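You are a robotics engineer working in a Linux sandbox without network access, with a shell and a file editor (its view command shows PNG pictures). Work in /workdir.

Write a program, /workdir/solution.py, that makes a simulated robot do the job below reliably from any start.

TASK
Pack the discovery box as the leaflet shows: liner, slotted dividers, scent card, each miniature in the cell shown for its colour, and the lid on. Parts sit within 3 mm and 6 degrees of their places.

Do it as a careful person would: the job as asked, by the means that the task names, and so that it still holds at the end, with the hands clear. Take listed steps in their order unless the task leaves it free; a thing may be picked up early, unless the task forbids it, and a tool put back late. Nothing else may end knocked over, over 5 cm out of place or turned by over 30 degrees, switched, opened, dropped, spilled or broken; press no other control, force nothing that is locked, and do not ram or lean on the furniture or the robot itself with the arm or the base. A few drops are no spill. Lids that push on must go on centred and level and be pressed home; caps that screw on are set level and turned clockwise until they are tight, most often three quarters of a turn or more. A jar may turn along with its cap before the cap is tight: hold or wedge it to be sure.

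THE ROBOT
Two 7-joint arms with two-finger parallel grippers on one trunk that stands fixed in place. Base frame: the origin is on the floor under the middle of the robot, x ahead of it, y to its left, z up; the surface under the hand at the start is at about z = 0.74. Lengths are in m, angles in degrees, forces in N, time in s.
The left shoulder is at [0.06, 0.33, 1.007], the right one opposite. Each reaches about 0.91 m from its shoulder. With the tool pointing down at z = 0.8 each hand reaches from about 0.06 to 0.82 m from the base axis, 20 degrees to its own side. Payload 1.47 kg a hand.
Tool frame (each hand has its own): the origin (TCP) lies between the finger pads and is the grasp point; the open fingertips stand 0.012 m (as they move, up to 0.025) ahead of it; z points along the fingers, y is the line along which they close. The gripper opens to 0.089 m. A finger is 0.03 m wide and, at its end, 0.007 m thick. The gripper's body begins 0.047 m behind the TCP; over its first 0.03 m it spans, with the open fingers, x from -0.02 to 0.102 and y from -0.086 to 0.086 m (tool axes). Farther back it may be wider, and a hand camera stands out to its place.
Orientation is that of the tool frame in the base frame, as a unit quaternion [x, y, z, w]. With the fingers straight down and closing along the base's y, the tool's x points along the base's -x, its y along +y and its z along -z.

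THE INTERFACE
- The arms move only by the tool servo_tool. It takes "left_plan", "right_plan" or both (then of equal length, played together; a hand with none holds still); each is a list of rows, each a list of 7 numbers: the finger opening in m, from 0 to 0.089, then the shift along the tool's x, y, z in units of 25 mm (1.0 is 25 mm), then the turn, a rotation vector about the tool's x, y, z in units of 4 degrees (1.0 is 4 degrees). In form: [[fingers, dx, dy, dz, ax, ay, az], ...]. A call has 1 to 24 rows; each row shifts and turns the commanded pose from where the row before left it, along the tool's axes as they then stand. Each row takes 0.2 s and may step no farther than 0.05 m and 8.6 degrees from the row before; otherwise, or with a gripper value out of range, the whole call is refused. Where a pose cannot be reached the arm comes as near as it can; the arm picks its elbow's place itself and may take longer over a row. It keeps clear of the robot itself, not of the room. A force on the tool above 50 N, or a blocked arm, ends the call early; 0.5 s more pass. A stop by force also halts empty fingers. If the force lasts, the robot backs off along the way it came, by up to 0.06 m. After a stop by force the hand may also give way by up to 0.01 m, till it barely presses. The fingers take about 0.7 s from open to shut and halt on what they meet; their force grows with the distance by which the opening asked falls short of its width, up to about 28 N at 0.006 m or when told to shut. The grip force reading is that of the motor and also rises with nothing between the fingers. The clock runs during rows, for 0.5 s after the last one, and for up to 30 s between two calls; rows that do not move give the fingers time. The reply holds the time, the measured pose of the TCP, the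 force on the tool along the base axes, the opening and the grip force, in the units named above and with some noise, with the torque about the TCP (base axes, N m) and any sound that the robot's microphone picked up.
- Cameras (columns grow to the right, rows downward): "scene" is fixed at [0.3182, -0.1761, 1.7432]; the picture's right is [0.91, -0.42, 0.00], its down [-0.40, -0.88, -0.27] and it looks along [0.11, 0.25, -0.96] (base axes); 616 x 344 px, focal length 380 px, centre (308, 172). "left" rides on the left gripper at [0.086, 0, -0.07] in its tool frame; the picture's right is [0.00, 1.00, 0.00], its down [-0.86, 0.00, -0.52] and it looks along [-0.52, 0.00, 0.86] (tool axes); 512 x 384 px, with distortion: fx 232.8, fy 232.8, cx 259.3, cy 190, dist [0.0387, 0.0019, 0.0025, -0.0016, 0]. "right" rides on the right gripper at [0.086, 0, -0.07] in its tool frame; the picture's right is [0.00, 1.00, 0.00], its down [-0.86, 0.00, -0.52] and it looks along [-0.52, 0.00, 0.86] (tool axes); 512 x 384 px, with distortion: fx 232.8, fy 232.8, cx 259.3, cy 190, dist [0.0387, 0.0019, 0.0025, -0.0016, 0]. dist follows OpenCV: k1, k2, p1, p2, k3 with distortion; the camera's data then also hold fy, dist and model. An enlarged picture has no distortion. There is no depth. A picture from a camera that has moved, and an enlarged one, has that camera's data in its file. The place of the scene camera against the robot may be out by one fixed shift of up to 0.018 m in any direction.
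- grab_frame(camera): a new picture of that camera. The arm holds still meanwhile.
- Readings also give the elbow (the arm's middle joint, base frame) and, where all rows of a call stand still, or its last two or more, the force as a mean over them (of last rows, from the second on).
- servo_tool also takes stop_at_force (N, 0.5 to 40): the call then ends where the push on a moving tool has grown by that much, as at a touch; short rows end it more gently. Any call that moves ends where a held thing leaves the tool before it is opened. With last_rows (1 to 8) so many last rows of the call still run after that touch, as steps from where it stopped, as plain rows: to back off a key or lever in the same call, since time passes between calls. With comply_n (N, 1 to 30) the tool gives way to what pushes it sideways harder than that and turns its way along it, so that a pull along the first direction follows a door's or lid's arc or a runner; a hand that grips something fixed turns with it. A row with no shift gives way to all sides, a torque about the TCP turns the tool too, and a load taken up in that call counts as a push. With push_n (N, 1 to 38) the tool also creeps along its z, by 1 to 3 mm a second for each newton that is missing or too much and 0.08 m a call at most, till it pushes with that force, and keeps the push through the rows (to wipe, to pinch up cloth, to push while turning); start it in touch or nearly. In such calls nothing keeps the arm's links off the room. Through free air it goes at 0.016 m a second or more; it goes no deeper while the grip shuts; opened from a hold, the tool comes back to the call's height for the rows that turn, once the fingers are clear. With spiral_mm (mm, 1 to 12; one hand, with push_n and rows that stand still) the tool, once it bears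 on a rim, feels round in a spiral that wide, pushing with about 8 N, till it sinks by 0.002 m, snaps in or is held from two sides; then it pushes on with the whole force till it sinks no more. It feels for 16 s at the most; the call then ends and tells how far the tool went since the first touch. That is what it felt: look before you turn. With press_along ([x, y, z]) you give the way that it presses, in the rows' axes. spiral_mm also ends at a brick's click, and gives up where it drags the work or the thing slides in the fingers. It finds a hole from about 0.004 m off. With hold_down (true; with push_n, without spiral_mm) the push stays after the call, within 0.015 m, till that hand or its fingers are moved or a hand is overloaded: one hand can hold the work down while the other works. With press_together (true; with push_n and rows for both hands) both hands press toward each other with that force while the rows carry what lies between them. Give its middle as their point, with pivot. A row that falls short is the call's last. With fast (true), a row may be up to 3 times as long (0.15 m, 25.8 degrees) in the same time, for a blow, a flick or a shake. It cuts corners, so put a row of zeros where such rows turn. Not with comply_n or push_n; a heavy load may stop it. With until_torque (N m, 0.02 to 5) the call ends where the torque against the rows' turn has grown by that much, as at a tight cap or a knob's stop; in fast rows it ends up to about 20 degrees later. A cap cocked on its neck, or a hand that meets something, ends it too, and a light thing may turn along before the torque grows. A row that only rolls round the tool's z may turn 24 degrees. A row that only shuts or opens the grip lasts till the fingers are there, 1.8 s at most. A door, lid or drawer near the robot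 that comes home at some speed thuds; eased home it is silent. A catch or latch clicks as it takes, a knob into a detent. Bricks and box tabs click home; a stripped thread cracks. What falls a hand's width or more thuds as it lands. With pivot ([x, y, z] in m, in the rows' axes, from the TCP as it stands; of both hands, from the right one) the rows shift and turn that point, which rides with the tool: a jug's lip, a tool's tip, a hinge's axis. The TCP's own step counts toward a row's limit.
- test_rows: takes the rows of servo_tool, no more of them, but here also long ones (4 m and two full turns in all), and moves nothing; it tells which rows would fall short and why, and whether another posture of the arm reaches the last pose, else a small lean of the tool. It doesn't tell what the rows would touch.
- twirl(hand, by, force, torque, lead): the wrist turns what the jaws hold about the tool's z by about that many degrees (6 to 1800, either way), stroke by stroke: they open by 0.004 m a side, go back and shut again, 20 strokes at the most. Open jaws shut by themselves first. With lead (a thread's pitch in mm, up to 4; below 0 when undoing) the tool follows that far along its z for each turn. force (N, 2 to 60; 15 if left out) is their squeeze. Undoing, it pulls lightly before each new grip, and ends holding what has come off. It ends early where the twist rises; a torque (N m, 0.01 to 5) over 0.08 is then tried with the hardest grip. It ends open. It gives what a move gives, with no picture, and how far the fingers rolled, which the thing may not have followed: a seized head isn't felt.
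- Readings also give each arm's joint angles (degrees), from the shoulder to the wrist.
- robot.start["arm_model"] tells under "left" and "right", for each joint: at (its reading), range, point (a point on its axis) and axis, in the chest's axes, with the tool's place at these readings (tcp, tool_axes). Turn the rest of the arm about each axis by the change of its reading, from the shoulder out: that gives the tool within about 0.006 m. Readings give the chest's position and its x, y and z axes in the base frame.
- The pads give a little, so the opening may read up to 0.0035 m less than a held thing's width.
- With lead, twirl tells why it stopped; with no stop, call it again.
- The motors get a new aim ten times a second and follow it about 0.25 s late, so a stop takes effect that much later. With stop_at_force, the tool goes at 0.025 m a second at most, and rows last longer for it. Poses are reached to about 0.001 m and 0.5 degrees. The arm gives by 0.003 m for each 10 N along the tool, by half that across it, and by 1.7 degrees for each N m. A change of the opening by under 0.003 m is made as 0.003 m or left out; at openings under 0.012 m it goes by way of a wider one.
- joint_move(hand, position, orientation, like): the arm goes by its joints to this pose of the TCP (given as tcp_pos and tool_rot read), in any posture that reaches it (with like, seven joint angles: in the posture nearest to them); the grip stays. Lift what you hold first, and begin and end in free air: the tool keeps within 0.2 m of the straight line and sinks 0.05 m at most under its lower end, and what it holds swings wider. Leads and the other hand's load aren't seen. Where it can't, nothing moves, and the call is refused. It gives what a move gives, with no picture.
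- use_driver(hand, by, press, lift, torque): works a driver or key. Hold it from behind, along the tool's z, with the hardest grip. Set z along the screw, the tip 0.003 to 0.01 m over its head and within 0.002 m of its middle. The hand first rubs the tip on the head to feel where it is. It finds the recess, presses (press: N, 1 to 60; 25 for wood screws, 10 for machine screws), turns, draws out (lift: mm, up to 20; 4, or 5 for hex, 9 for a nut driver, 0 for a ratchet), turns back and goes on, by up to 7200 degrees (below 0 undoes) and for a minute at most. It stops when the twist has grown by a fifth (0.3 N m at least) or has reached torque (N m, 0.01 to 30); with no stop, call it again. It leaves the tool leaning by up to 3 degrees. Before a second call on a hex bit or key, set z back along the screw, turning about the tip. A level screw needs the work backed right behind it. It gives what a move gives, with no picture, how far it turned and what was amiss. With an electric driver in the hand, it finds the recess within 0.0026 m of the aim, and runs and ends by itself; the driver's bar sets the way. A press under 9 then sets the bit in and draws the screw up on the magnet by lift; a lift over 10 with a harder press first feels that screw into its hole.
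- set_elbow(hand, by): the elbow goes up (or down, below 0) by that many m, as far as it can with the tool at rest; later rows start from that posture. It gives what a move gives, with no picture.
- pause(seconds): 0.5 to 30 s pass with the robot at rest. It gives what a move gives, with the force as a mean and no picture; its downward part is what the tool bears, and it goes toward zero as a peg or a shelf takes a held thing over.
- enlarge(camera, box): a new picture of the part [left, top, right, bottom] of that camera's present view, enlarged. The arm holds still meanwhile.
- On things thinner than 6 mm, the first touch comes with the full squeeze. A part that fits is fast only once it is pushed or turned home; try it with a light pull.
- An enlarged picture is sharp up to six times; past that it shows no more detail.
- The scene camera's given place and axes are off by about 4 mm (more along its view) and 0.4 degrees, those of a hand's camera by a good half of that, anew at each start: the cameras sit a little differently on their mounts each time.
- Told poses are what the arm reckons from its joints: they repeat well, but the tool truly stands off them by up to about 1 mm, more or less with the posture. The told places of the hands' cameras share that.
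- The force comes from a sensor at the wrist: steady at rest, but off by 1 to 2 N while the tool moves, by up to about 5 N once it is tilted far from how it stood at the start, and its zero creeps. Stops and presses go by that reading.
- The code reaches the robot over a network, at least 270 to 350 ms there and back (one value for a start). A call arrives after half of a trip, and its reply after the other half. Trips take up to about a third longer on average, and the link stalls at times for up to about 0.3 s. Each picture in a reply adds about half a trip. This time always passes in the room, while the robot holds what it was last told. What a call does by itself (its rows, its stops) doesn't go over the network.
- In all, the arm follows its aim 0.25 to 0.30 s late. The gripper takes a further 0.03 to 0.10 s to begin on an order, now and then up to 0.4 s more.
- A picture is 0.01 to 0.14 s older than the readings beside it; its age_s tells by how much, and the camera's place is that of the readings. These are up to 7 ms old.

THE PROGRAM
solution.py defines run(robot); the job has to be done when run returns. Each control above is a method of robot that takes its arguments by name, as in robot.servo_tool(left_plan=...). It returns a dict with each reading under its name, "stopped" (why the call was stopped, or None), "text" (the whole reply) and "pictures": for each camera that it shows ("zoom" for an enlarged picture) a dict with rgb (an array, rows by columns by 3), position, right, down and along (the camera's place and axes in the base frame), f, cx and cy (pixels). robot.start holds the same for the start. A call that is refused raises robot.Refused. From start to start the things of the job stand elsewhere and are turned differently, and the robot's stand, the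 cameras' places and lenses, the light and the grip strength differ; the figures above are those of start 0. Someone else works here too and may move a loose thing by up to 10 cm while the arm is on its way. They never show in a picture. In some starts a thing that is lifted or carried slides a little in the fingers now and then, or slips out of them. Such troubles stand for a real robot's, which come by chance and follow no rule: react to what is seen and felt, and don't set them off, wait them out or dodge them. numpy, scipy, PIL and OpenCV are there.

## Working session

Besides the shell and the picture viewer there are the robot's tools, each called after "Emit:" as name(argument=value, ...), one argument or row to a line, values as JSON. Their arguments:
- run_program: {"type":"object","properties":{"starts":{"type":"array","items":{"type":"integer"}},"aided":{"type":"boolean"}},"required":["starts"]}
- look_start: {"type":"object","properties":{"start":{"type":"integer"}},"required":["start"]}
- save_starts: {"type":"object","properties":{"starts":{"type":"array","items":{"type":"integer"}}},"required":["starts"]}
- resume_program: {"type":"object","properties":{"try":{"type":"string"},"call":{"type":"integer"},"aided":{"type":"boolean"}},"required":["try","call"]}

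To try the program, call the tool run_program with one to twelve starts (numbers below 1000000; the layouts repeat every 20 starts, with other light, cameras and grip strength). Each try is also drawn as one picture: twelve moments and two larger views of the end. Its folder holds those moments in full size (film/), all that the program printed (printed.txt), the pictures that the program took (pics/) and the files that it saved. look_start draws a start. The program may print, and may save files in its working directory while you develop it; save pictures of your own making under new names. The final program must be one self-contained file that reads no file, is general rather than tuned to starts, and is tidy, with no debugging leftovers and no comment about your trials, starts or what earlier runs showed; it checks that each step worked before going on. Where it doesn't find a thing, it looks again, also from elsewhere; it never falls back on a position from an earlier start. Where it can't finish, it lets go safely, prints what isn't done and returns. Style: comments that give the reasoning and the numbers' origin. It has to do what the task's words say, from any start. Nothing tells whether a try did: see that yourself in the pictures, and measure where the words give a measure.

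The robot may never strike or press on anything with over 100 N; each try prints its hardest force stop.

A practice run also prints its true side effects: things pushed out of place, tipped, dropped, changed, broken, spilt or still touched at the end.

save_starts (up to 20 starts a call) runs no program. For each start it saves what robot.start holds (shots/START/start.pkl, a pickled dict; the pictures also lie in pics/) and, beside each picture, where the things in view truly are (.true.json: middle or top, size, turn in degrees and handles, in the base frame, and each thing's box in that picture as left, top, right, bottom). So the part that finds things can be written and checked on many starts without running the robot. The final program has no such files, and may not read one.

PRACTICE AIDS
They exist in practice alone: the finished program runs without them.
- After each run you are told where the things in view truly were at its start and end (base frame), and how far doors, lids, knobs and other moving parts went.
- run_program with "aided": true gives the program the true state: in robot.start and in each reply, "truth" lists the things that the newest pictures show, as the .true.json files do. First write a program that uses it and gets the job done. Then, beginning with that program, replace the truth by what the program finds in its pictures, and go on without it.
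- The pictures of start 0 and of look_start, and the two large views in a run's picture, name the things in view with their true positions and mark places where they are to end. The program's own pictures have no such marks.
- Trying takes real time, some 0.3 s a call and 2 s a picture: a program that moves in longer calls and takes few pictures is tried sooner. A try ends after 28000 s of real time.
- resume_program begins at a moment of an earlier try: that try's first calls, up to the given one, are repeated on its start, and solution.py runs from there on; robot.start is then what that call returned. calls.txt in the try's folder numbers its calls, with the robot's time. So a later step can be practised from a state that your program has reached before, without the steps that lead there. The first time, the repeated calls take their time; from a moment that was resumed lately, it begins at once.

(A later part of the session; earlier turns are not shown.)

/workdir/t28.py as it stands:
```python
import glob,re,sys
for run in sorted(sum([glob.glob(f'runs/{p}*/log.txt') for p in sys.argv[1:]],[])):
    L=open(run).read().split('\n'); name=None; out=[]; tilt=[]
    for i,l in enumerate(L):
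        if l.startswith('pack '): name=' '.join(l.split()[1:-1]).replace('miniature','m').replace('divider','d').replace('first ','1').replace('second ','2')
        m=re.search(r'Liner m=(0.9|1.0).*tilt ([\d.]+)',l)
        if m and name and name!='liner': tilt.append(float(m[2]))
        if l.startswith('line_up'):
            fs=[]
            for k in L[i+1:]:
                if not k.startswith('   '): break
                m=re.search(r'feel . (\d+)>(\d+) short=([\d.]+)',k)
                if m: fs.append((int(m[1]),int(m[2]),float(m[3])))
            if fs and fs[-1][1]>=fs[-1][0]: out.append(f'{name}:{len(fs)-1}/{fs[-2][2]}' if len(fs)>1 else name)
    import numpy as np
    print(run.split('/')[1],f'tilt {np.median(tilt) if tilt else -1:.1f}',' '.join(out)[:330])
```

Emit:
run_program(
  starts=[513,514,517,518,519,501,504,505],
)

```text
start 513: the program ran to its end; ended at 1053 s after 425 calls; force stops 0; side effects: none; picture: runs/026_start513/film.png
truly, at the start (base frame, m): discovery box middle [0.518, -0.03, 0.757], turned -24.0 degrees; grooved liner middle [0.559, 0.255, 0.76], turned -72.0 degrees; black divider middle [0.316, 0.278, 0.77], turned -100.0 degrees; yellow divider middle [0.375, 0.268, 0.77], turned -100.0 degrees; black divider middle [0.346, 0.273, 0.77], turned -100.0 degrees; yellow divider middle [0.405, 0.262, 0.77], turned -100.0 degrees; scent card middle [0.434, 0.257, 0.773], turned -100.0 degrees; red miniature middle [0.505, -0.29, 0.768], turned 73.0 degrees; orange miniature middle [0.356, -0.344, 0.768], turned -53.0 degrees; yellow miniature middle [0.396, 0.009, 0.769], turned 41.0 degrees; green miniature middle [0.657, 0.128, 0.768], turned -62.0 degrees; teal miniature middle [0.586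, -0.282, 0.768], turned -104.0 degrees; blue miniature middle [0.581, -0.42, 0.768], turned 151.0 degrees; purple miniature middle [0.407, 0.084, 0.77], turned 75.0 degrees; pink miniature middle [0.675, -0.296, 0.768], turned -24.0 degrees; white miniature middle [0.546, -0.195, 0.768], turned -168.0 degrees
truly, at the end (base frame, m): discovery box middle [0.519, -0.03, 0.757], turned -24.0 degrees; grooved liner middle [0.519, -0.03, 0.766], turned -24.0 degrees; black divider middle [0.525, -0.017, 0.764], turned -24.0 degrees; yellow divider middle [0.533, -0.039, 0.764], turned -114.0 degrees; black divider middle [0.512, -0.048, 0.764], turned -24.0 degrees; yellow divider middle [0.503, -0.026, 0.764], turned -114.0 degrees; scent card middle [0.54, 0.019, 0.775], turned -23.0 degrees; red miniature middle [0.501, 0.012, 0.774], turned 156.0 degrees; orange miniature middle [0.531, -0.002, 0.774], turned -24.0 degrees; yellow miniature middle [0.561, -0.015, 0.774], turned 65.0 degrees; green miniature middle [0.487, -0.02, 0.774], turned 68.0 degrees; purple miniature middle [0.475, -0.05, 0.774], turned 65.0 degrees; pink miniature middle [0.505, -0.063, 0.774], turned 67.0 degrees; white miniature middle [0.535, -0.077, 0.774], turned -114.0 degrees; ribboned lid middle [0.52, -0.03, 0.801], turned 156.0 degrees; tube connector middle [0.32, 0.443, 0.746], turned 0.0 degrees
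Trouble: the fingers missed the green miniature.
The box is packed and closed.

start 514: the program ran to its end; ended at 1066 s after 421 calls; force stops 0; side effects: none; picture: runs/026_start514/film.png
truly, at the start (base frame, m): discovery box middle [0.539, 0.049, 0.757], turned -120.0 degrees; grooved liner middle [0.618, 0.267, 0.76], turned 82.0 degrees; black divider middle [0.392, 0.276, 0.77], turned -117.0 degrees; yellow divider middle [0.446, 0.249, 0.77], turned -117.0 degrees; black divider middle [0.419, 0.263, 0.77], turned -117.0 degrees; yellow divider middle [0.472, 0.235, 0.77], turned -117.0 degrees; scent card middle [0.499, 0.222, 0.773], turned -117.0 degrees; red miniature middle [0.583, -0.123, 0.768], turned -63.0 degrees; orange miniature middle [0.496, -0.209, 0.768], turned -19.0 degrees; yellow miniature middle [0.373, 0.12, 0.768], turned -54.0 degrees; green miniature middle [0.561, -0.178, 0.768], turned -173.0 degrees; teal miniature middle [0.343, -0.282, 0.768], turned 34.0 degrees; blue miniature middle [0.712, -0.269, 0.768], turned 157.0 degrees; purple miniature middle [0.341, 0.052, 0.768], turned 64.0 degrees; pink miniature middle [0.615, -0.196, 0.768], turned 76.0 degrees; white miniature middle [0.66, -0.397, 0.768], turned -156.0 degrees
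truly, at the end (base frame, m): discovery box middle [0.538, 0.049, 0.757], turned -120.0 degrees; grooved liner middle [0.538, 0.049, 0.766], turned 61.0 degrees; black divider middle [0.525, 0.056, 0.764], turned -119.0 degrees; yellow divider middle [0.548, 0.062, 0.764], turned 151.0 degrees; black divider middle [0.555, 0.039, 0.764], turned 61.0 degrees; yellow divider middle [0.532, 0.033, 0.764], turned 151.0 degrees; scent card middle [0.491, 0.075, 0.775], turned 61.0 degrees; red miniature middle [0.496, 0.035, 0.774], turned -120.0 degrees; orange miniature middle [0.511, 0.064, 0.774], turned -29.0 degrees; yellow miniature middle [0.527, 0.092, 0.774], turned -121.0 degrees; green miniature middle [0.523, 0.019, 0.774], turned -121.0 degrees; blue miniature middle [0.556, 0.075, 0.774], turned -120.0 degrees; purple miniature middle [0.553, 0.003, 0.774], turned -30.0 degrees; pink miniature middle [0.569, 0.031, 0.774], turned 150.0 degrees; white miniature middle [0.585, 0.059, 0.774], turned -119.0 degrees; ribboned lid middle [0.538, 0.05, 0.801], turned 61.0 degrees
The box is packed and closed.

start 517: the program ran to its end; ended at 1131 s after 441 calls; force stops 0; side effects: none; picture: runs/026_start517/film.png
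truly, at the start (base frame, m): discovery box middle [0.522, 0.139, 0.757], turned 9.0 degrees; grooved liner middle [0.593, 0.313, 0.76], turned 173.0 degrees; black divider middle [0.378, 0.328, 0.77], turned -86.0 degrees; yellow divider middle [0.438, 0.331, 0.77], turned -86.0 degrees; black divider middle [0.408, 0.329, 0.77], turned -86.0 degrees; yellow divider middle [0.467, 0.333, 0.77], turned -86.0 degrees; scent card middle [0.497, 0.335, 0.773], turned -86.0 degrees; red miniature middle [0.627, -0.197, 0.768], turned 153.0 degrees; orange miniature middle [0.701, 0.14, 0.768], turned -78.0 degrees; yellow miniature middle [0.365, 0.171, 0.768], turned -40.0 degrees; green miniature middle [0.594, -0.037, 0.77], turned -74.0 degrees; teal miniature middle [0.586, -0.325, 0.768], turned 91.0 degrees; blue miniature middle [0.415, -0.261, 0.768], turned 77.0 degrees; purple miniature middle [0.406, -0.316, 0.768], turned 103.0 degrees; pink miniature middle [0.674, -0.063, 0.768], turned -3.0 degrees; white miniature middle [0.531, -0.305, 0.768], turned -130.0 degrees
truly, at the end (base frame, m): discovery box middle [0.524, 0.139, 0.757], turned 9.0 degrees; grooved liner middle [0.524, 0.139, 0.766], turned 9.0 degrees; black divider middle [0.522, 0.152, 0.764], turned 9.0 degrees; yellow divider middle [0.541, 0.139, 0.764], turned -81.0 degrees; black divider middle [0.527, 0.12, 0.764], turned 9.0 degrees; yellow divider middle [0.508, 0.134, 0.764], turned -81.0 degrees; scent card middle [0.515, 0.19, 0.775], turned 9.0 degrees; red miniature middle [0.486, 0.164, 0.774], turned -81.0 degrees; orange miniature middle [0.519, 0.169, 0.774], turned -82.0 degrees; yellow miniature middle [0.553, 0.174, 0.774], turned -82.0 degrees; green miniature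 middle [0.492, 0.132, 0.774], turned 9.0 degrees; teal miniature middle [0.524, 0.136, 0.774], turned 99.0 degrees; blue miniature middle [0.557, 0.142, 0.774], turned 99.0 degrees; purple miniature middle [0.497, 0.099, 0.774], turned -81.0 degrees; pink miniature middle [0.53, 0.103, 0.774], turned 9.0 degrees; white miniature middle [0.563, 0.108, 0.774], turned -80.0 degrees
Trouble: the purple miniature slipped out of the fingers.
The box is packed and closed.

start 518: the program ran to its end; ended at 987 s after 421 calls; force stops 0; side effects: none; picture: runs/026_start518/film.png
truly, at the start (base frame, m): discovery box middle [0.368, 0.015, 0.756], turned -54.0 degrees; grooved liner middle [0.596, 0.173, 0.76], turned -178.0 degrees; black divider middle [0.347, 0.182, 0.77], turned -79.0 degrees; yellow divider middle [0.406, 0.194, 0.77], turned -79.0 degrees; black divider middle [0.377, 0.188, 0.77], turned -79.0 degrees; yellow divider middle [0.436, 0.199, 0.77], turned -79.0 degrees; scent card middle [0.465, 0.205, 0.773], turned -79.0 degrees; red miniature middle [0.606, -0.25, 0.768], turned 94.0 degrees; orange miniature middle [0.636, 0.001, 0.768], turned -22.0 degrees; yellow miniature middle [0.419, -0.425, 0.768], turned -20.0 degrees; green miniature middle [0.495, -0.212, 0.768], turned 93.0 degrees; teal miniature middle [0.483, -0.051, 0.77], turned -178.0 degrees; blue miniature middle [0.608, -0.198, 0.768], turned -123.0 degrees; purple miniature middle [0.535, -0.302, 0.768], turned 57.0 degrees; pink miniature middle [0.546, -0.19, 0.768], turned 45.0 degrees; white miniature middle [0.666, -0.332, 0.768], turned 6.0 degrees
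truly, at the end (base frame, m): discovery box middle [0.368, 0.015, 0.756], turned -54.0 degrees; grooved liner middle [0.367, 0.014, 0.765], turned -54.0 degrees; black divider middle [0.378, 0.021, 0.764], turned -54.0 degrees; yellow divider middle [0.375, -0.001, 0.763], turned 36.0 degrees; black divider middle [0.351, 0.002, 0.763], turned -54.0 degrees; yellow divider middle [0.355, 0.025, 0.763], turned 36.0 degrees; scent card middle [0.409, 0.045, 0.775], turned -54.0 degrees; red miniature middle [0.372, 0.058, 0.773], turned 128.0 degrees; orange miniature middle [0.392, 0.032, 0.774], turned -54.0 degrees; yellow miniature middle [0.411, 0.004, 0.774], turned 36.0 degrees; green miniature middle [0.345, 0.039, 0.773], turned 124.0 degrees; teal miniature middle [0.365, 0.012, 0.773], turned -143.0 degrees; blue miniature middle [0.384, -0.015, 0.774], turned -144.0 degrees; purple miniature middle [0.319, 0.019, 0.773], turned 128.0 degrees; pink miniature middle [0.338, -0.008, 0.773], turned 37.0 degrees; white miniature middle [0.358, -0.034, 0.773], turned 37.0 degrees
The box is packed and closed.

start 519: the program ran to its end; ended at 1333 s after 505 calls; force stops 0; side effects: none; picture: runs/026_start519/film.png
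truly, at the start (base frame, m): discovery box middle [0.377, 0.122, 0.757], turned 130.0 degrees; grooved liner middle [0.605, 0.323, 0.76], turned 132.0 degrees; black divider middle [0.338, 0.302, 0.77], turned -78.0 degrees; yellow divider middle [0.397, 0.315, 0.77], turned -78.0 degrees; black divider middle [0.368, 0.309, 0.77], turned -78.0 degrees; yellow divider middle [0.426, 0.321, 0.77], turned -78.0 degrees; scent card middle [0.455, 0.328, 0.773], turned -78.0 degrees; red miniature middle [0.346, -0.099, 0.768], turned 49.0 degrees; orange miniature middle [0.569, -0.107, 0.768], turned 34.0 degrees; yellow miniature middle [0.45, -0.136, 0.768], turned -24.0 degrees; green miniature middle [0.648, -0.053, 0.768], turned 41.0 degrees; teal miniature middle [0.509, -0.131, 0.768], turned -66.0 degrees; blue miniature middle [0.717, -0.274, 0.768], turned 139.0 degrees; purple miniature middle [0.581, 0.13, 0.77], turned 13.0 degrees; pink miniature middle [0.557, -0.207, 0.768], turned -105.0 degrees; white miniature middle [0.539, 0.068, 0.77], turned 173.0 degrees
truly, at the end (base frame, m): discovery box middle [0.377, 0.123, 0.756], turned 130.0 degrees; grooved liner middle [0.377, 0.124, 0.765], turned -50.0 degrees; black divider middle [0.388, 0.132, 0.764], turned -51.0 degrees; yellow divider middle [0.385, 0.109, 0.764], turned 40.0 degrees; black divider middle [0.362, 0.111, 0.763], turned -50.0 degrees; yellow divider middle [0.364, 0.134, 0.763], turned 39.0 degrees; scent card middle [0.417, 0.156, 0.775], turned -50.0 degrees; red miniature middle [0.379, 0.167, 0.773], turned -142.0 degrees; orange miniature middle [0.401, 0.143, 0.774], turned 39.0 degrees; yellow miniature middle [0.421, 0.117, 0.774], turned -50.0 degrees; green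 miniature middle [0.353, 0.148, 0.773], turned 39.0 degrees; teal miniature middle [0.374, 0.122, 0.773], turned -50.0 degrees; blue miniature middle [0.396, 0.096, 0.774], turned 129.0 degrees; purple miniature middle [0.328, 0.127, 0.773], turned 130.0 degrees; white miniature middle [0.37, 0.075, 0.773], turned 131.0 degrees; ribboned lid middle [0.376, 0.125, 0.8], turned -50.0 degrees
Trouble: the second yellow divider slipped out of the fingers.
Trouble: the red miniature slipped out of the fingers.
Trouble: the purple miniature slipped out of the fingers.
The box is packed and closed.

start 501: the program ran to its end; ended at 1185 s after 455 calls; force stops 0; side effects: none; picture: runs/026_start501/film.png
truly, at the start (base frame, m): discovery box middle [0.516, 0.072, 0.757], turned 101.0 degrees; grooved liner middle [0.543, 0.333, 0.76], turned 63.0 degrees; black divider middle [0.257, 0.246, 0.77], turned -65.0 degrees; yellow divider middle [0.312, 0.271, 0.77], turned -65.0 degrees; black divider middle [0.284, 0.258, 0.77], turned -65.0 degrees; yellow divider middle [0.339, 0.283, 0.77], turned -65.0 degrees; scent card middle [0.366, 0.296, 0.773], turned -65.0 degrees; red miniature middle [0.562, -0.103, 0.768], turned 88.0 degrees; orange miniature middle [0.504, -0.285, 0.768], turned 114.0 degrees; yellow miniature middle [0.385, 0.057, 0.77], turned 172.0 degrees; green miniature middle [0.673, -0.271, 0.768], turned -170.0 degrees; teal miniature middle [0.451, 0.184, 0.768], turned -36.0 degrees; blue miniature middle [0.275, -0.308, 0.768], turned 76.0 degrees; purple miniature middle [0.563, -0.04, 0.769], turned -28.0 degrees; pink miniature middle [0.47, -0.217, 0.768], turned -32.0 degrees; white miniature middle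 [0.347, -0.288, 0.768], turned -36.0 degrees
truly, at the end (base frame, m): discovery box middle [0.517, 0.072, 0.757], turned 102.0 degrees; grooved liner middle [0.518, 0.071, 0.766], turned 102.0 degrees; black divider middle [0.505, 0.068, 0.764], turned -78.0 degrees; yellow divider middle [0.517, 0.088, 0.764], turned 12.0 degrees; black divider middle [0.537, 0.075, 0.764], turned -78.0 degrees; yellow divider middle [0.524, 0.056, 0.764], turned 12.0 degrees; scent card middle [0.466, 0.061, 0.775], turned -78.0 degrees; red miniature middle [0.495, 0.033, 0.774], turned 101.0 degrees; orange miniature middle [0.489, 0.065, 0.774], turned 103.0 degrees; yellow miniature middle [0.482, 0.097, 0.774], turned -167.0 degrees; green miniature middle [0.527, 0.039, 0.774], turned -168.0 degrees; teal miniature middle [0.52, 0.072, 0.774], turned -77.0 degrees; blue miniature middle [0.514, 0.104, 0.774], turned 102.0 degrees; purple miniature middle [0.56, 0.047, 0.774], turned 9.0 degrees; pink miniature middle [0.553, 0.079, 0.774], turned -78.0 degrees; ribboned lid middle [0.519, 0.072, 0.801], turned 102.0 degrees
Trouble: the teal miniature slipped out of the fingers.
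Trouble: the teal miniature slipped out of the fingers.
The box is packed and closed.

start 504: the program ran to its end; ended at 1053 s after 415 calls; force stops 0; side effects: none; picture: runs/026_start504/film.png
truly, at the start (base frame, m): discovery box middle [0.539, 0.045, 0.757], turned 169.0 degrees; grooved liner middle [0.651, 0.252, 0.76], turned 175.0 degrees; black divider middle [0.397, 0.238, 0.77], turned -77.0 degrees; yellow divider middle [0.455, 0.252, 0.77], turned -77.0 degrees; black divider middle [0.426, 0.245, 0.77], turned -77.0 degrees; yellow divider middle [0.484, 0.259, 0.77], turned -77.0 degrees; scent card middle [0.514, 0.265, 0.773], turned -77.0 degrees; red miniature middle [0.663, -0.308, 0.768], turned -174.0 degrees; orange miniature middle [0.441, -0.105, 0.769], turned -42.0 degrees; yellow miniature middle [0.37, -0.087, 0.768], turned -114.0 degrees; green miniature middle [0.474, -0.213, 0.768], turned -113.0 degrees; teal miniature middle [0.585, -0.365, 0.768], turned -100.0 degrees; blue miniature middle [0.827, -0.319, 0.768], turned 74.0 degrees; purple miniature middle [0.364, 0.042, 0.768], turned -35.0 degrees; pink miniature middle [0.623, -0.169, 0.768], turned 41.0 degrees; white miniature middle [0.533, -0.19, 0.768], turned -148.0 degrees
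truly, at the end (base frame, m): discovery box middle [0.54, 0.046, 0.757], turned 169.0 degrees; grooved liner middle [0.54, 0.046, 0.766], turned -11.0 degrees; black divider middle [0.543, 0.06, 0.764], turned -11.0 degrees; yellow divider middle [0.556, 0.04, 0.764], turned -100.0 degrees; black divider middle [0.536, 0.027, 0.764], turned -11.0 degrees; yellow divider middle [0.523, 0.047, 0.764], turned -101.0 degrees; scent card middle [0.549, 0.098, 0.775], turned -11.0 degrees; red miniature middle [0.513, 0.082, 0.774], turned -100.0 degrees; orange miniature middle [0.546, 0.076, 0.774], turned -11.0 degrees; yellow miniature middle [0.578, 0.069, 0.774], turned -11.0 degrees; green miniature middle [0.507, 0.05, 0.774], turned -9.0 degrees; teal miniature middle [0.54, 0.043, 0.774], turned -9.0 degrees; blue miniature middle [0.572, 0.037, 0.774], turned 170.0 degrees; purple miniature middle [0.501, 0.017, 0.774], turned -11.0 degrees; pink miniature middle [0.534, 0.01, 0.774], turned 82.0 degrees; white miniature middle [0.566, 0.004, 0.774], turned 169.0 degrees
The box is packed and closed.

start 505: the program ran to its end; ended at 1077 s after 423 calls; force stops 0; side effects: none; picture: runs/026_start505/film.png
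truly, at the start (base frame, m): discovery box middle [0.58, 0.019, 0.757], turned 0.0 degrees; grooved liner middle [0.629, 0.227, 0.761], turned 48.0 degrees; black divider middle [0.364, 0.312, 0.77], turned -99.0 degrees; yellow divider middle [0.424, 0.302, 0.77], turned -99.0 degrees; black divider middle [0.394, 0.307, 0.77], turned -99.0 degrees; yellow divider middle [0.453, 0.298, 0.77], turned -99.0 degrees; scent card middle [0.483, 0.293, 0.773], turned -99.0 degrees; red miniature middle [0.643, -0.112, 0.768], turned 61.0 degrees; orange miniature middle [0.575, -0.302, 0.768], turned 151.0 degrees; yellow miniature middle [0.374, 0.0, 0.768], turned 83.0 degrees; green miniature middle [0.708, 0.087, 0.768], turned -135.0 degrees; teal miniature middle [0.509, -0.202, 0.768], turned 170.0 degrees; blue miniature middle [0.567, -0.359, 0.768], turned 44.0 degrees; purple miniature middle [0.503, 0.146, 0.77], turned -46.0 degrees; pink miniature middle [0.388, -0.062, 0.768], turned 5.0 degrees; white miniature middle [0.484, -0.03, 0.77], turned 8.0 degrees
truly, at the end (base frame, m): discovery box middle [0.581, 0.019, 0.757], turned 0.0 degrees; grooved liner middle [0.581, 0.019, 0.766], turned 0.0 degrees; black divider middle [0.581, 0.033, 0.764], turned 0.0 degrees; yellow divider middle [0.597, 0.016, 0.764], turned 89.0 degrees; black divider middle [0.581, -0.001, 0.764], turned 0.0 degrees; yellow divider middle [0.564, 0.016, 0.764], turned 90.0 degrees; scent card middle [0.581, 0.071, 0.775], turned -180.0 degrees; red miniature middle [0.548, 0.049, 0.774], turned 90.0 degrees; orange miniature middle [0.581, 0.05, 0.774], turned -91.0 degrees; yellow miniature middle [0.615, 0.049, 0.774], turned 0.0 degrees; green miniature middle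 [0.548, 0.017, 0.774], turned -93.0 degrees; teal miniature middle [0.581, 0.017, 0.774], turned 179.0 degrees; blue miniature middle [0.614, 0.016, 0.774], turned 91.0 degrees; purple miniature middle [0.548, -0.017, 0.774], turned 0.0 degrees; pink miniature middle [0.581, -0.017, 0.774], turned 1.0 degrees; white miniature middle [0.614, -0.017, 0.774], turned -1.0 degrees
The box is packed and closed.
```

```bash
cd /workdir && cp -r src old/src_026 && ls runs | tail -20 && python3 t28.py 026 | head -50 && wc -l src/*.py
```

```text
023_start313
023_start314
023_start316
023_start318
023_start319
024_start0
025_start407
025_start413
025_start415
025_start416
025_start418
025_start419
026_start501
026_start504
026_start505
026_start513
026_start514
026_start517
026_start518
026_start519
026_start501 tilt 0.1 2yellow d:1/10.2
026_start504 tilt 0.2 liner:1/5.9
026_start505 tilt 0.2 1yellow d:1/8.9 scent card:2/3.1
026_start513 tilt 0.1 liner:1/5.2 red m:1/4.1
026_start514 tilt 0.2 liner:1/9.1 liner:1/4.9 2yellow d:1/6.4
026_start517 tilt 1.0 2black d:1/9.6
026_start518 tilt 0.9 2yellow d:1/7.1 2yellow d:1/6.4 scent card:2/1.8
026_start519 tilt 1.2 orange m:1/4.6 orange m:1/4.9
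   121 src/a_geom.py
   468 src/b_shapes.py
   475 src/c_vision.py
   243 src/d_arm.py
   104 src/dev_hooks.py
   850 src/e_job.py
  2261 total
```

```bash
cd /workdir && cat src/e_job.py
```

```text
# ---------------------------------------------------------------- the bench: what is where

def cheapest(options):
    """Of tuples that begin with a cost, the one with the lowest."""
    return min(options, key=lambda option: option[0], default=(np.inf,))


def insist(step, *arguments):
    """Try a step up to three times."""
    for _ in range(2):
        try:
            return step(*arguments)
        except Lost:
            raise
        except Trouble as trouble:
            print(f"Trouble: {trouble}.")
    return step(*arguments)


class Bench:
    """The things on the table, and moving the arms among them."""

    def __init__(self, robot):
        self.arms = self.left, self.right = Arm(robot, "left"), Arm(robot, "right")
        self.leaflet, self.lid = Thing("leaflet", Leaflet()), Thing("lid", Lid())
        self.box, self.liner = Thing("box", Box()), Thing("liner", Liner())
        self.plates = []
        self.rack = Thing("rack", Rack(self.plates))
        self.plates += [Thing(name, shape, upright(0, y, z), self.rack) for name, shape, y, z in (
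            ("first black divider", BLACK_DIVIDER, -60, 12),
            ("second black divider", BLACK_DIVIDER, -30, 12),
            ("first yellow divider", YELLOW_DIVIDER, 0, 12),
            ("second yellow divider", YELLOW_DIVIDER, 30, 12), ("scent card", CARD, 60, 4))]
        self.slots = {plate: plate.local for plate in self.plates}
        self.miniatures = {c: Thing(c + " miniature", Miniature(c)) for c in SCENTS}
        # In this order they are spotted: what is found first rules out its place for the rest.
        self.things = [self.leaflet, self.lid, self.box, self.rack, self.liner,
                       *self.miniatures.values(), *self.plates]
        self.base = self.box  # what the next part is set into or onto
        self.table = self.bare = None

    def around(self, thing):
        """The other things whose places are known and that no hand holds."""
        return [other for other in self.things
                if other is not thing and other.known and other.carrier not in self.arms]

    def on_table(self, points):
        return (self.table.inset(points) > 8) & (self.leaflet.inset(points) < 0)

    def strain(self, arm, T):
        """How awkward a tool pose is: about 0.1 if easy, infinite if it cannot be done."""
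        lean = 180 - tilt_of(T)
        slack = min(arm.slack(T), arm.slack(raised(T, max(CARRY - T[2, 3], 0))))
        if slack < 6 or lean > 100 or abs(arm.roll(T)) > 150 or (room := self.leaflet_room(T)) < 4:
            return np.inf
        # What stands beyond our table is unknown, so a low hand should not hang over its edge.
        hand = apply(T, hand_points(OPEN))
        overhang = -self.table.inset(hand[hand[:, 2] < TABLE + 140]).min(initial=0)
        across = max(-arm.mirror * T[1, 3], 0)
        mishaps = sum(is_near(T, old, 25, 20) for old in arm.mishaps)
        return ((arm.roll(T) / 130) ** 4 + 8 / slack + overhang / 30 + across / 300
                + max(18 - room, 0) / 2 + 6 * mishaps)

    def effort(self, arm, thing, T, grip):
        """The strain of gripping a thing at T, and more the nearer the hand comes to all else."""
        tool = T @ grip
        hand = apply(tool, hand_points(thing.shape.span(grip) + 8))
        if 180 - tilt_of(tool) > 62 or hand[:, 2].min() < TABLE + 2:
            return np.inf
        cost = self.strain(arm, tool)
        if cost < np.inf and thing.carrier is not self.rack:
            room = min(other.distance(hand) for other in self.around(thing))
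            cost += np.interp(room, (-10, 0, 3, 10), (40, 6, 1, 0))
        return cost

    def leaflet_room(self, T):
        """How far the hand stays from the leaflet's board and what props it up."""
        x, y, z = apply(inverse(self.leaflet.pose @ Leaflet.board) @ T, hand_points(OPEN)).T
        return np.maximum.reduce([abs(x) - 210, -y, z - 300]).min()

    def go(self, arm, goal, opening=None):
        """Take an arm somewhere over the table, with the other one out of its way. An arm that
        has wound itself up to a joint's limit gets there from its rest posture."""
        for other in self.arms:
            if other is not arm or (arm.twist > 150 and not arm.load):
                self.park(other)
        try:
            self.travel(arm, goal, opening)
        except Short:
            self.park(arm, force=True)
            arm.mishaps.append(goal)
            self.travel(arm, goal, opening)
            arm.mishaps.pop()

    def travel(self, arm, goal, opening=None):
        """Rise to carrying height, cross over and come down; if the leaflet is in the way, cross
        by way of a point nearer to the robot."""
        up, over = (raised(T, max(CARRY - T[2, 3], 0)) for T in (arm.aim, goal))
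        route = [up, over, goal]
        if self.table and min(map(self.leaflet_room, arm.path(up, over, arm.joints[6], 30)[0])) < 15:
            nearer = up.copy()
            nearer[:3, 3] = (self.leaflet.pose[0, 3] - 200, (up[1, 3] + over[1, 3]) / 2, CARRY + 40)
            route.insert(1, nearer)
        arm.move(*route, opening=opening)

    def park(self, arm, force=False):
        if difference(arm.aim, arm.rest)[0] > 10:
            try:
                self.travel(arm, arm.rest)
            except Short:
                if arm.pose[2, 3] < CARRY - 10:  # too low for a move by the joints
                    raise
                force = True
            force = force or arm.twist > 90
        if force:
            arm.untwist()


class Lookout(Bench):
    """Finding things with the hands' cameras."""

    def picture(self, arm, points=None):
        view = arm.picture(points)
        view.solids += arm.load.solids() if arm.load else []
        return view

    def overview(self, shift=0.0):
        """Views that cover the whole table, taken with the free hands."""
        views = []
        for arm in self.arms:
            if not arm.load:
                m = arm.mirror
                for x, y, lean in ((380, 270, 20), (630, 250, 30), (460 + 40 * m, 0, 30 + 5 * m)):
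                    self.go(arm, tool_down((x - shift, y * m, TABLE + 330), 180, lean), OPEN)
                    views.append(arm.picture())
        return views

    def survey(self, shift=0.0):
        """Spot all that stands on the table before the work begins."""
        chart = TableMap(self.overview(shift), *WORKPLACE)
        # The table is the rectangle round all wide stretches of wood.
        wood, mat = (ndimage.binary_opening(chart.layer(colour, 0) > 0.7, np.ones((21, 21)))
                     for colour in ("wood", "mat"))
        middle, size, yaw = cv2.minAreaRect(chart.points[wood][:, :2].astype(np.float32))
        self.table = Thing("table", Shape(), upright(*middle, TABLE, yaw))
        self.table.shape.extent = block(*(np.array([-0.5, 0.5]) * s for s in (*size, 0)))
        loose = [thing for thing in self.things if thing.carrier is None]
        for i, thing in enumerate(loose):
            self.spot(thing, chart, loose[:i], thing.shape.turns)
        # What is not wood, mat or the place of a part is someone else's thing: keep 45 from it.
        ours = (chart.layer("wood", 0) + chart.layer("mat", 0) * ndimage.binary_dilation(mat, iterations=25)) > 0.6
        for thing in self.around(self.leaflet):
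            ours |= thing.inset(chart.points) > -30
        ours = ndimage.binary_closing(ours, iterations=2)
        self.bare = chart.points[ndimage.distance_transform_edt(ours) * chart.cell > 45][::23]
        return [thing.name for thing in loose if not thing.known]

    def spot(self, thing, chart, others, turns):
        """Update a thing's pose from its colour pattern, away from the others' places."""
        allowed = self.table.inset(chart.points) > (60 if thing is self.leaflet else 5)
        for other in others:
            if other is not thing and other.known and other.carrier is None:
                allowed &= other.inset(chart.points) < -8
        T, score = chart.spot(thing.shape, allowed, turns)
        if score < 0.3:
            return False
        thing.pose = raised(T, 1 + (Box.floor if self.box.carrier is thing else 0))
        return True

    def spot_near(self, thing, view, radius, turns):
        middle, reach = thing.pose[:2, 3], radius + np.abs(thing.shape.extent[:, 0]).max() + 40
        before = thing.pose
        if self.spot(thing, TableMap([view], middle - reach, middle + reach), self.things[:5], turns) \
                and np.linalg.norm(thing.pose[:2, 3] - middle) < radius:
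            return True
        thing.pose = before
        return False

    def viewpoints(self, point, arm, distance, leans=(0, 55)):
        """Tool poses for looking at a point, as (strain, pose). Upright or leaning by 55, the
        camera looks down at 27 degrees off the vertical."""
        found = []
        for yaw, lean in itertools.product(range(0, 360, 30), leans):
            T = arm.looking_at(point, distance + 0.8 * lean, yaw, lean)
            found.append((self.strain(arm, T) + lean / 100, T))
        return [option for option in found if option[0] < np.inf]

    def look_round(self, point, distance, radius, count):
        """Views of a point from several sides, by the free hand that gets round it best."""
        def ease(arm):
            return sum(1 / (1 + cost) for cost, _ in self.viewpoints(point, arm, distance))
        arm = max((arm for arm in self.arms if not arm.load), key=ease)
        views, options = [], self.viewpoints(point, arm, distance)

        def likeness_of_ray(T):
            return max((unit(apply(T, arm.mount[:3, 3]) - point) @ unit(view.eye - point)
                        for view in views), default=0)
        while options and len(views) < count:
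            _, index = cheapest((cost + 12 * likeness_of_ray(T) + difference(T, arm.aim)[1] / 300, i)
                                for i, (cost, T) in enumerate(options))
            with contextlib.suppress(Short):  # another side will do
                self.go(arm, options.pop(index)[1], OPEN)
                views.append(arm.picture(point + corners_of(np.zeros((2, 3)), radius)))
        return views

    def measure(self, thing, arm):
        """Fit a thing from where the hand is. Returns the view, or None if it isn't there."""
        shape, before = thing.shape, thing.pose
        view = self.picture(arm, thing.corners(25))
        turns = shape.turns if shape.symmetry == 4 else yaw_of(before) + np.arange(-8, 9, 2)
        self.spot_near(thing, view, 25, turns)  # glare may hide its colour; then start from before
        best = fit_turned([view], shape, [thing.pose @ upright(yaw=turn) for turn in shape.guesses],
                          shape.spread)
        thing.pose = best.pose if best.merit > 0.6 else before
        return view if best.merit > 0.6 else None

    def look_at(self, thing, arms, distance, tried=()):
        """Take the first arm that can to an easy, untried viewpoint. Returns the arm, or None."""
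        cost, *choice = cheapest(
            (cost + rank + sum(difference(T, old)[1] < 45 for old in tried), arm, T)
            for rank, arm in enumerate(arms) if not arm.load
            for cost, T in self.viewpoints(thing.middle, arm, distance))
        if cost == np.inf:
            return None
        self.go(*choice, OPEN)
        return choice[0]

    def locate(self, thing, arms):
        """Measure a large thing from close by. If it is not where it was, look round there from
        higher up, and then over the whole table. Returns the close view."""
        tried = []
        for attempt in range(5):
            arm = self.look_at(thing, arms, 250, tried)
            if arm:
                tried.append(arm.aim)
                view = self.measure(thing, arm)
                if view:
                    return view
                print(f"The {thing.name} is not where it was; looking for it.")
                self.look_at(thing, [arm], 380)
                if attempt != 2 and self.spot_near(thing, self.picture(arm), 150, thing.shape.turns):
                    continue
            chart = TableMap(self.overview(20 * attempt), *WORKPLACE)
            self.spot(thing, chart, self.things[:5], thing.shape.turns)
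        raise Lost(f"the {thing.name} was not found")

    def locate_in_rack(self, plate, arms):
        """A plate has 3 of play along its slot and leans a little, so it gets a fit of its own."""
        plate.local = self.slots[plate]
        view = self.locate(self.rack, arms)
        view.solids += [(self.rack.pose, Rack.extent)]
        view.solids += [solid for other in self.plates if other is not plate
                        and other.carrier is self.rack for solid in other.solids()]
        result = fit([view], plate.shape, plate.pose, (1.5, 0.5, 0.2, 1.5, 0.2, 0.7),
                     plate.pose @ upright(z=12))
        if result.matched < 0.6:
            plate.ride_on(None)
            raise Trouble(f"the {plate.name} is not in its slot")
        plate.pose = result.pose

    def locate_fallen(self, thing, seat):
        """Seek a plate, the liner or the lid in any attitude: where it fell, then round there,
        then all over the table. A clear fit ends the search; else the best one counts."""
        shape, fell, best = thing.shape, thing.middle, Fit(None)
        seeds = [self.base.pose @ seat @ upright(yaw=turn) for turn in (0, 180)]
        if thing in self.slots:
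            seeds.append(self.rack.pose @ self.slots[thing])
        for attempt in range(3):
            points = [fell]
            if attempt:
                views = self.look_round(fell, 320, 300, 3) if attempt == 1 else self.overview()
                region = (fell, 220, 4) if attempt == 1 else (self.table.middle, 550, 6)
                found = ColourSpace(views, *region, self.around(thing), self.on_table).search(shape, 60)
                points = [apply(T, shape.extent.mean(0)) for T in found[:3]]
            for point in points:
                best = max(best, self.examine_fallen(thing, point, seeds), key=lambda result: result.merit)
                if best.merit > 0.74 - 0.05 * attempt:
                    thing.pose = best.pose
                    return
        raise Lost(f"the {thing.name} was not found")

    def examine_fallen(self, thing, point, seeds):
        """Look at a place from three sides and fit the thing there. If it lies off the middle of
        the views, look again."""
        shape = thing.shape
        for _ in range(2):
            views = self.look_round(point, 220, 90, 3)
            if len(views) < 3:
                return Fit(None)
            result = fit_loose(ColourSpace(views, point, 110, 2.5, self.around(thing), self.on_table),
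                               shape, seeds)
            before, point = point, apply(result.pose, shape.extent.mean(0))
            if result.merit < 0.6 or np.linalg.norm((point - before)[:2]) < 40:
                break
        if shape.slotted and slots_show(views, shape, result.pose) < 0:
< truncated lines 296-545 >
...e.
# The camera is least sure along the tool's x, so that way comes first.
NUDGES = ((0, 0), (0, 0), (-0.8, 0), (0.8, 0), (0, 0.8), (0, -0.8), (-1.6, 0), (1.6, 0),
          (1.2, 1.2), (-1.2, -1.2), (1.2, -1.2), (-1.2, 1.2))


class Packer(Planner):
    def pick(self, arm, thing, grip):
        """Come down with the fingers 4.5 clear on each side, shut them and lift."""
        T, width = thing.pose @ grip, thing.shape.span(grip)
        up = unit(Z - T[2, 1] * T[:3, 1])  # as near to the vertical as the pads allow
        top = max(thing.corners()[:, 2].max(), TABLE + 62)  # nothing else stands higher than that
        hover = max(top + 8 - apply(T, hand_points(OPEN if width > 50 else width))[:, 2].min(), 20)
        self.go(arm, pose(hover * up) @ T, opening=width + 9)
        thing.settled = False
        beyond = thing.shape.beyond(grip)
        if arm.feel_to(T, 4, 2.5) > 2:
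            arm.mishaps.append(T)
            arm.move(pose(hover * up) @ T)
            raise Trouble(f"the fingers met something above the {thing.name}")
        if beyond:
            arm.feel_to(T @ pose((0, 0, beyond)), 2, 0.6)
        arm.grip(0)
        if not -3.5 < arm.gap - width < 1.5 or arm.gap < 0.5:
            arm.grip(max(arm.gap, width) + 8)
            arm.move(pose(hover * up) @ T)
            raise Trouble(f"the fingers missed the {thing.name}")
        # The pads centre and square it; only the hand's error along them stays.
        error = inverse(arm.pose) @ T
        thing.local = pose(error[:3, 3] * (1, 0, 1), turn_of(error) * Y) @ inverse(grip)
        thing.carrier, arm.load, arm.load_width = arm, thing, arm.gap
        if arm.feel_to(raised(arm.aim, 20), 10, 4):
            raise Trouble(f"the {thing.name} did not come free")

    def hand_over(self, giver):
        """Pass a plate to the other hand, which takes it by its upper edge. Returns that arm."""
        thing, shape = giver.load, giver.load.shape
        taker, = (arm for arm in self.arms if arm is not giver)
        self.go(giver, raised(giver.aim, max(CARRY - giver.aim[2, 3], 0)))
        if giver.load_width > 20:  # held by its edges it may have tipped, and its face shows well
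            view = giver.picture(thing.corners(8))
            thing.pose = fit([view], shape, thing.pose, (1.5, 0.5, 1.5, 8, 3, 0.5),
                             giver.pose @ pose((0, 0, finger_tip(giver.gap)))).pose
            if slots_show([view], shape, thing.pose) < -0.1:
                thing.pose = thing.pose @ shape.upside_down
        cost, *poses = cheapest(self.meetings(giver, taker))
        if cost == np.inf:
            raise Trouble(f"the other hand has no room to take the {thing.name}")
        self.go(giver, poses[0])
        T = giver.pose @ inverse(poses[0]) @ poses[1]
        grip, ready = inverse(thing.pose) @ T, T @ pose((0, 0, -45))
        taker.mishaps.append(T)
        self.travel(taker, ready, opening=16)
        if taker.feel_to(T, 3, 2.5) < 2:
            taker.grip(0)
        if not 0.5 < taker.gap < 4:
            taker.grip(16)
            taker.move(ready)
            giver.grip(0)
            raise Trouble(f"the {taker.side} hand missed the {thing.name}")
        taker.mishaps.pop()
        giver.let_go(taker)
        thing.local, taker.load, taker.load_width = inverse(grip), thing, taker.gap
        giver.grip(giver.gap + 10)
        giver.move(giver.aim @ pose((0, 0, -60)))
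        return taker

    def release(self, arm, carrier):
        arm.let_go(carrier)
        arm.grip(arm.gap + 6.5)
        arm.move(raised(arm.aim, 30))

    def set_down(self, arm, place):
        thing = arm.load

        def at(height):
            return raised(place, height) @ inverse(thing.local)
        self.go(arm, at(70))
        if arm.feel_to(at(8), 4, 4):
            arm.move(at(70))
            self.bare = self.bare[np.linalg.norm(self.bare - place[:3, 3], axis=1) > 70]
            raise Trouble(f"the spot for the {thing.name} is not free")
        arm.feel_to(at(-8), 3, 0.8)
        self.release(arm, None)
        thing.pose, thing.settled = place, tilt_of(place) < 1

    def put_aside(self, arm):
        """Set the load down, the way it hangs, on whatever free spot the hand reaches."""
        thing, grip = arm.load, inverse(arm.load.local)
        attitudes = [np.eye(4)]
        if isinstance(thing.shape, Miniature):
            attitudes += [thing.shape.lying @ upright(yaw=90 * k) for k in range(4)]
        cost, *place = cheapest(
            (self.effort(arm, thing, place, grip) + tilt_of(place) / 30, place)
            for spot in self.free_spots(thing, 12) for heading in range(0, 360, 30)
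            for place in upright(*spot, heading) @ attitudes)
        if cost == np.inf:
            raise Lost(f"there is no room to set the {thing.name} down")
        self.set_down(arm, *place)

    def line_up(self, arm, seat, doubtful):
        """Hover over the seat and measure both it and the load. Returns the seat as it is used."""
        thing, shape = arm.load, arm.load.shape
        for _ in range(3):
            cost, turned = self.best_seat(arm, shape, inverse(thing.local), seat)
            if cost == np.inf:
                raise Trouble(f"the seat of the {thing.name} is out of this hand's reach")

            def hover():  # 10 over the card's top
                foot = self.base.pose @ turned
                return raised(foot, TABLE + 72 - foot[2, 3]) @ inverse(thing.local)
            self.go(arm, hover() @ pose(shape.peek))
            arm.settle()
            view = self.measure_base(arm)
            if view:
                self.measure_held(arm, view if shape.wide else self.view_of_load(arm), doubtful)
                arm.move(hover())
                return turned
            self.locate(self.base, self.arms)
        raise Trouble(f"the {self.base.name} does not show under the {thing.name}")

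    def lower(self, arm, home):
        """Feel down along the seat's own axis; a box with one corner on the mat leans by over a
        degree. Returns how far above home the load has stopped."""
        shape, axis = arm.load.shape, self.base.pose[:3, 2]
        stop = shape.stop_short(inverse(arm.load.local))

        def at(height):
            return pose(height * axis) @ home

        def height():
            return (arm.pose[:3, 3] - home[:3, 3]) @ axis
        arm.move(at(shape.mouth + 10))
        arm.settle()
        if not (arm.feel_to(at(shape.mouth - 6), 4, 0.8) or arm.feel_to(at(max(stop, 4)), 5, 2) > 1.5):
            for force in (shape.push, shape.push + 3):
                if height() > stop + 2:
                    arm.feel_to(at(stop or -6), force, 0.7)
        return height()

    def insert(self, arm, seat):
        """Set the load into its seat, and let go if it has got there."""
        thing, shape = arm.load, arm.load.shape
        for attempt, nudge in enumerate(NUDGES):
            turned = self.line_up(arm, seat, doubtful=attempt > 1)
            height = self.lower(arm, self.base.pose @ turned @ inverse(thing.local) @ upright(*nudge))
            # A divider that is well into its grooves is pushed the rest of the way: if it were
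            # wedged, pulling it out would lift the liner. The mat lies 4 under the box's floor,
            # so without a floor the box has been moved.
            if -3 < height < (28 if shape.slotted else 2.5) and (shape.wide or self.measure_base(arm)):
                self.release(arm, self.base)
                thing.local = turned
                if shape.slotted and height > 2:
                    self.press(arm, thing, height)
                return
            # A slide in the fingers runs nearly along the camera's line of sight and is easily
            # missed, but where the load has met the rim or the floor tells how low it hangs.
            slid = height - shape.mouth if height > shape.mouth - 3.5 else height if height < 14 else 0
            thing.pose = raised(thing.pose, -slid)
            arm.feel_to(pose((shape.mouth + 10 + slid - height) * self.base.pose[:3, 2]) @ arm.aim, 10, 4)
        raise Trouble(f"the {thing.name} does not go in")

    def press(self, arm, plate, height):
        """Push a plate home with shut fingers, harder if it stays more than 2 proud."""
        T = plate.pose @ tool_down((0, 0, plate.shape.height + finger_tip(0)), 0)
        T = min((T @ upright(yaw=yaw) for yaw in (0, 180)), key=lambda t: difference(t, arm.aim)[1])
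        for force in (5, 10, 15):
            arm.move(raised(T, height + 12), opening=0)
            arm.feel_to(raised(T, -6), force, 1)
            height = arm.pose[2, 3] - T[2, 3]
            arm.move(raised(T, height + 30))
            if height < 2:
                break
        if not -3 < height < 15:  # it is not in its grooves, or only loosely
            plate.ride_on(None)
            raise Trouble(f"the {plate.name} has not gone home")
        if height > 2.5:
            raise Lost(f"the {plate.name} is stuck {height:.0f} mm proud")

    def is_seated(self, shape, T, seat):
        """Whether T is within 2.5 mm and 5 degrees of a seat, one way round or another."""
        return any(is_near(T, self.base.pose @ seat @ upright(yaw=turn), 2.5, 5)
                   for turn in range(0, 360, 360 // shape.symmetry))

    def fetch(self, thing, seat):
        """Find a thing and take it, with a grip that will do for its seat. Returns the arm, or
        None if the thing is found in its seat."""
        for _ in range(5):
            arms = self.likely_arms(thing, seat)
            if thing.carrier is self.rack:
                self.locate_in_rack(thing, arms)
            elif isinstance(thing.shape, Miniature):
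                self.locate_miniature(thing, arms)
            elif thing.settled and thing not in self.plates:
                self.locate(thing, arms)
            else:
                self.locate_fallen(thing, seat)
            if self.is_seated(thing.shape, thing.pose, seat):
                thing.ride_on(self.base)
                return None
            arm, grip, place = self.plan(thing, seat)
            self.pick(arm, thing, grip)
            if place is None:
                return arm
            self.set_down(arm, place)
        raise Trouble(f"the {thing.name} gives no grip that suits its seat")

    def pack(self, thing, seat):
        """Fetch a thing and set it into its seat, starting afresh after each trouble."""
        for _ in range(8):
            try:
                if thing.carrier in self.arms and thing not in self.plates:
                    self.put_aside(thing.carrier)
                arm = thing.carrier if thing.carrier in self.arms else self.fetch(thing, seat)
                if arm and thing in self.plates and not thing.shape.suits(inverse(thing.local)):
                    arm = self.hand_over(arm)
                if arm:
                    self.insert(arm, seat)
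                return
            except Dropped as trouble:
                print(f"Trouble: {trouble}.")
                thing.pose = upright(*thing.pose[:2, 3], TABLE, yaw_of(thing.pose))
            except Lost:
                raise
            except Trouble as trouble:
                print(f"Trouble: {trouble}.")
        raise Lost(f"the {thing.name} could not be packed")

    def prepare(self):
        """Find everything, read the leaflet and calibrate. Returns the cells' colours."""
        for arm in self.arms[::-1]:
            self.park(arm)
        if self.survey() and self.survey(40) and (missing := self.survey(-40)):
            raise Lost(f"not found: {', '.join(missing)}")
        colours = insist(self.read_leaflet)
        for arm in self.arms[::-1]:
            insist(self.calibrate, arm)
        return colours

    def check_cells(self, colours):
        """Look into the box and pack again any miniature whose cap does not show in its cell."""
        views = self.look_round(self.liner.middle + 30 * Z, 230, 70, 3)
        for colour, cell in zip(colours, CELLS):
            thing = self.miniatures[colour]
            if cap_shows(views, colour, thing.pose) < 0.5:
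                print(f"The {thing.name} does not show in its cell; looking again.")
                thing.ride_on(None)
                self.pack(thing, upright(*cell))

    def close(self):
        """Put the lid on and look at it. It only gets down to the box's rim, and lies level, if
        it has gone round the liner, which centres it to 1."""
        seat = upright(0, Liner.offset, Box.height - Box.floor)
        self.pack(self.lid, seat)
        result = fit(self.look_round(self.lid.middle, 250, 85, 2), self.lid.shape, self.lid.pose,
                     self.lid.shape.spread)
        off = inverse(self.base.pose @ seat) @ result.pose
        if result.merit < 0.6 or abs(off[2, 3]) > 2.5 or tilt_of(off) > 2:
            self.lid.ride_on(None)
            raise Trouble("the lid does not show in its place")

    def work(self):
        colours = self.prepare()
        insist(self.locate, self.box, self.arms)
        # The box takes the liner either way round; the card's side goes where it is easy to reach.
        seats = [upright(yaw=yaw) @ upright(0, -Liner.offset, Box.floor) for yaw in (0, 180)]
        self.pack(self.liner, min(seats, key=lambda seat: min(
            self.strain(self.left, self.box.pose @ seat @ upright(0, 56) @ grip)
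            for grip in CARD.grips(0))))
        # From now on the liner is what is measured, and the box goes with it.
        self.liner.ride_on(None)
        self.box.ride_on(self.liner)
        self.base = self.liner
        half = Liner.pitch / 2
        seats = (upright(0, half), upright(0, -half), upright(half, yaw=90), upright(-half, yaw=90),
                 upright(0, np.mean(Liner.pocket)))
        for plate, seat in zip(self.plates, seats):
            self.pack(plate, seat)
        for colour, cell in zip(colours, CELLS):
            self.pack(self.miniatures[colour], upright(*cell))
        self.check_cells(colours)
        insist(self.close)

    def unpacked(self):
        liner = [] if self.base is self.liner else [self.liner]
        return liner + [thing for thing in (*self.plates, *self.miniatures.values(), self.lid)
                        if thing.carrier is not self.liner]

    def withdraw(self):
        """Leave with empty hands, well clear of everything."""
        for arm in sorted(self.arms, key=lambda arm: not arm.load):
            with contextlib.suppress(Trouble):
                if arm.load:
                    insist(self.put_aside, arm)
                self.park(arm)


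def run(robot):
    packer = Packer(robot)
    try:
        packer.work()
        print("The box is packed and closed.")
    except (Trouble, robot.Refused) as trouble:
        names = ", ".join(thing.name for thing in packer.unpacked())
        print(f"Not done: {trouble}." + (f" Not packed: {names}." if names else ""))
    packer.withdraw()
```

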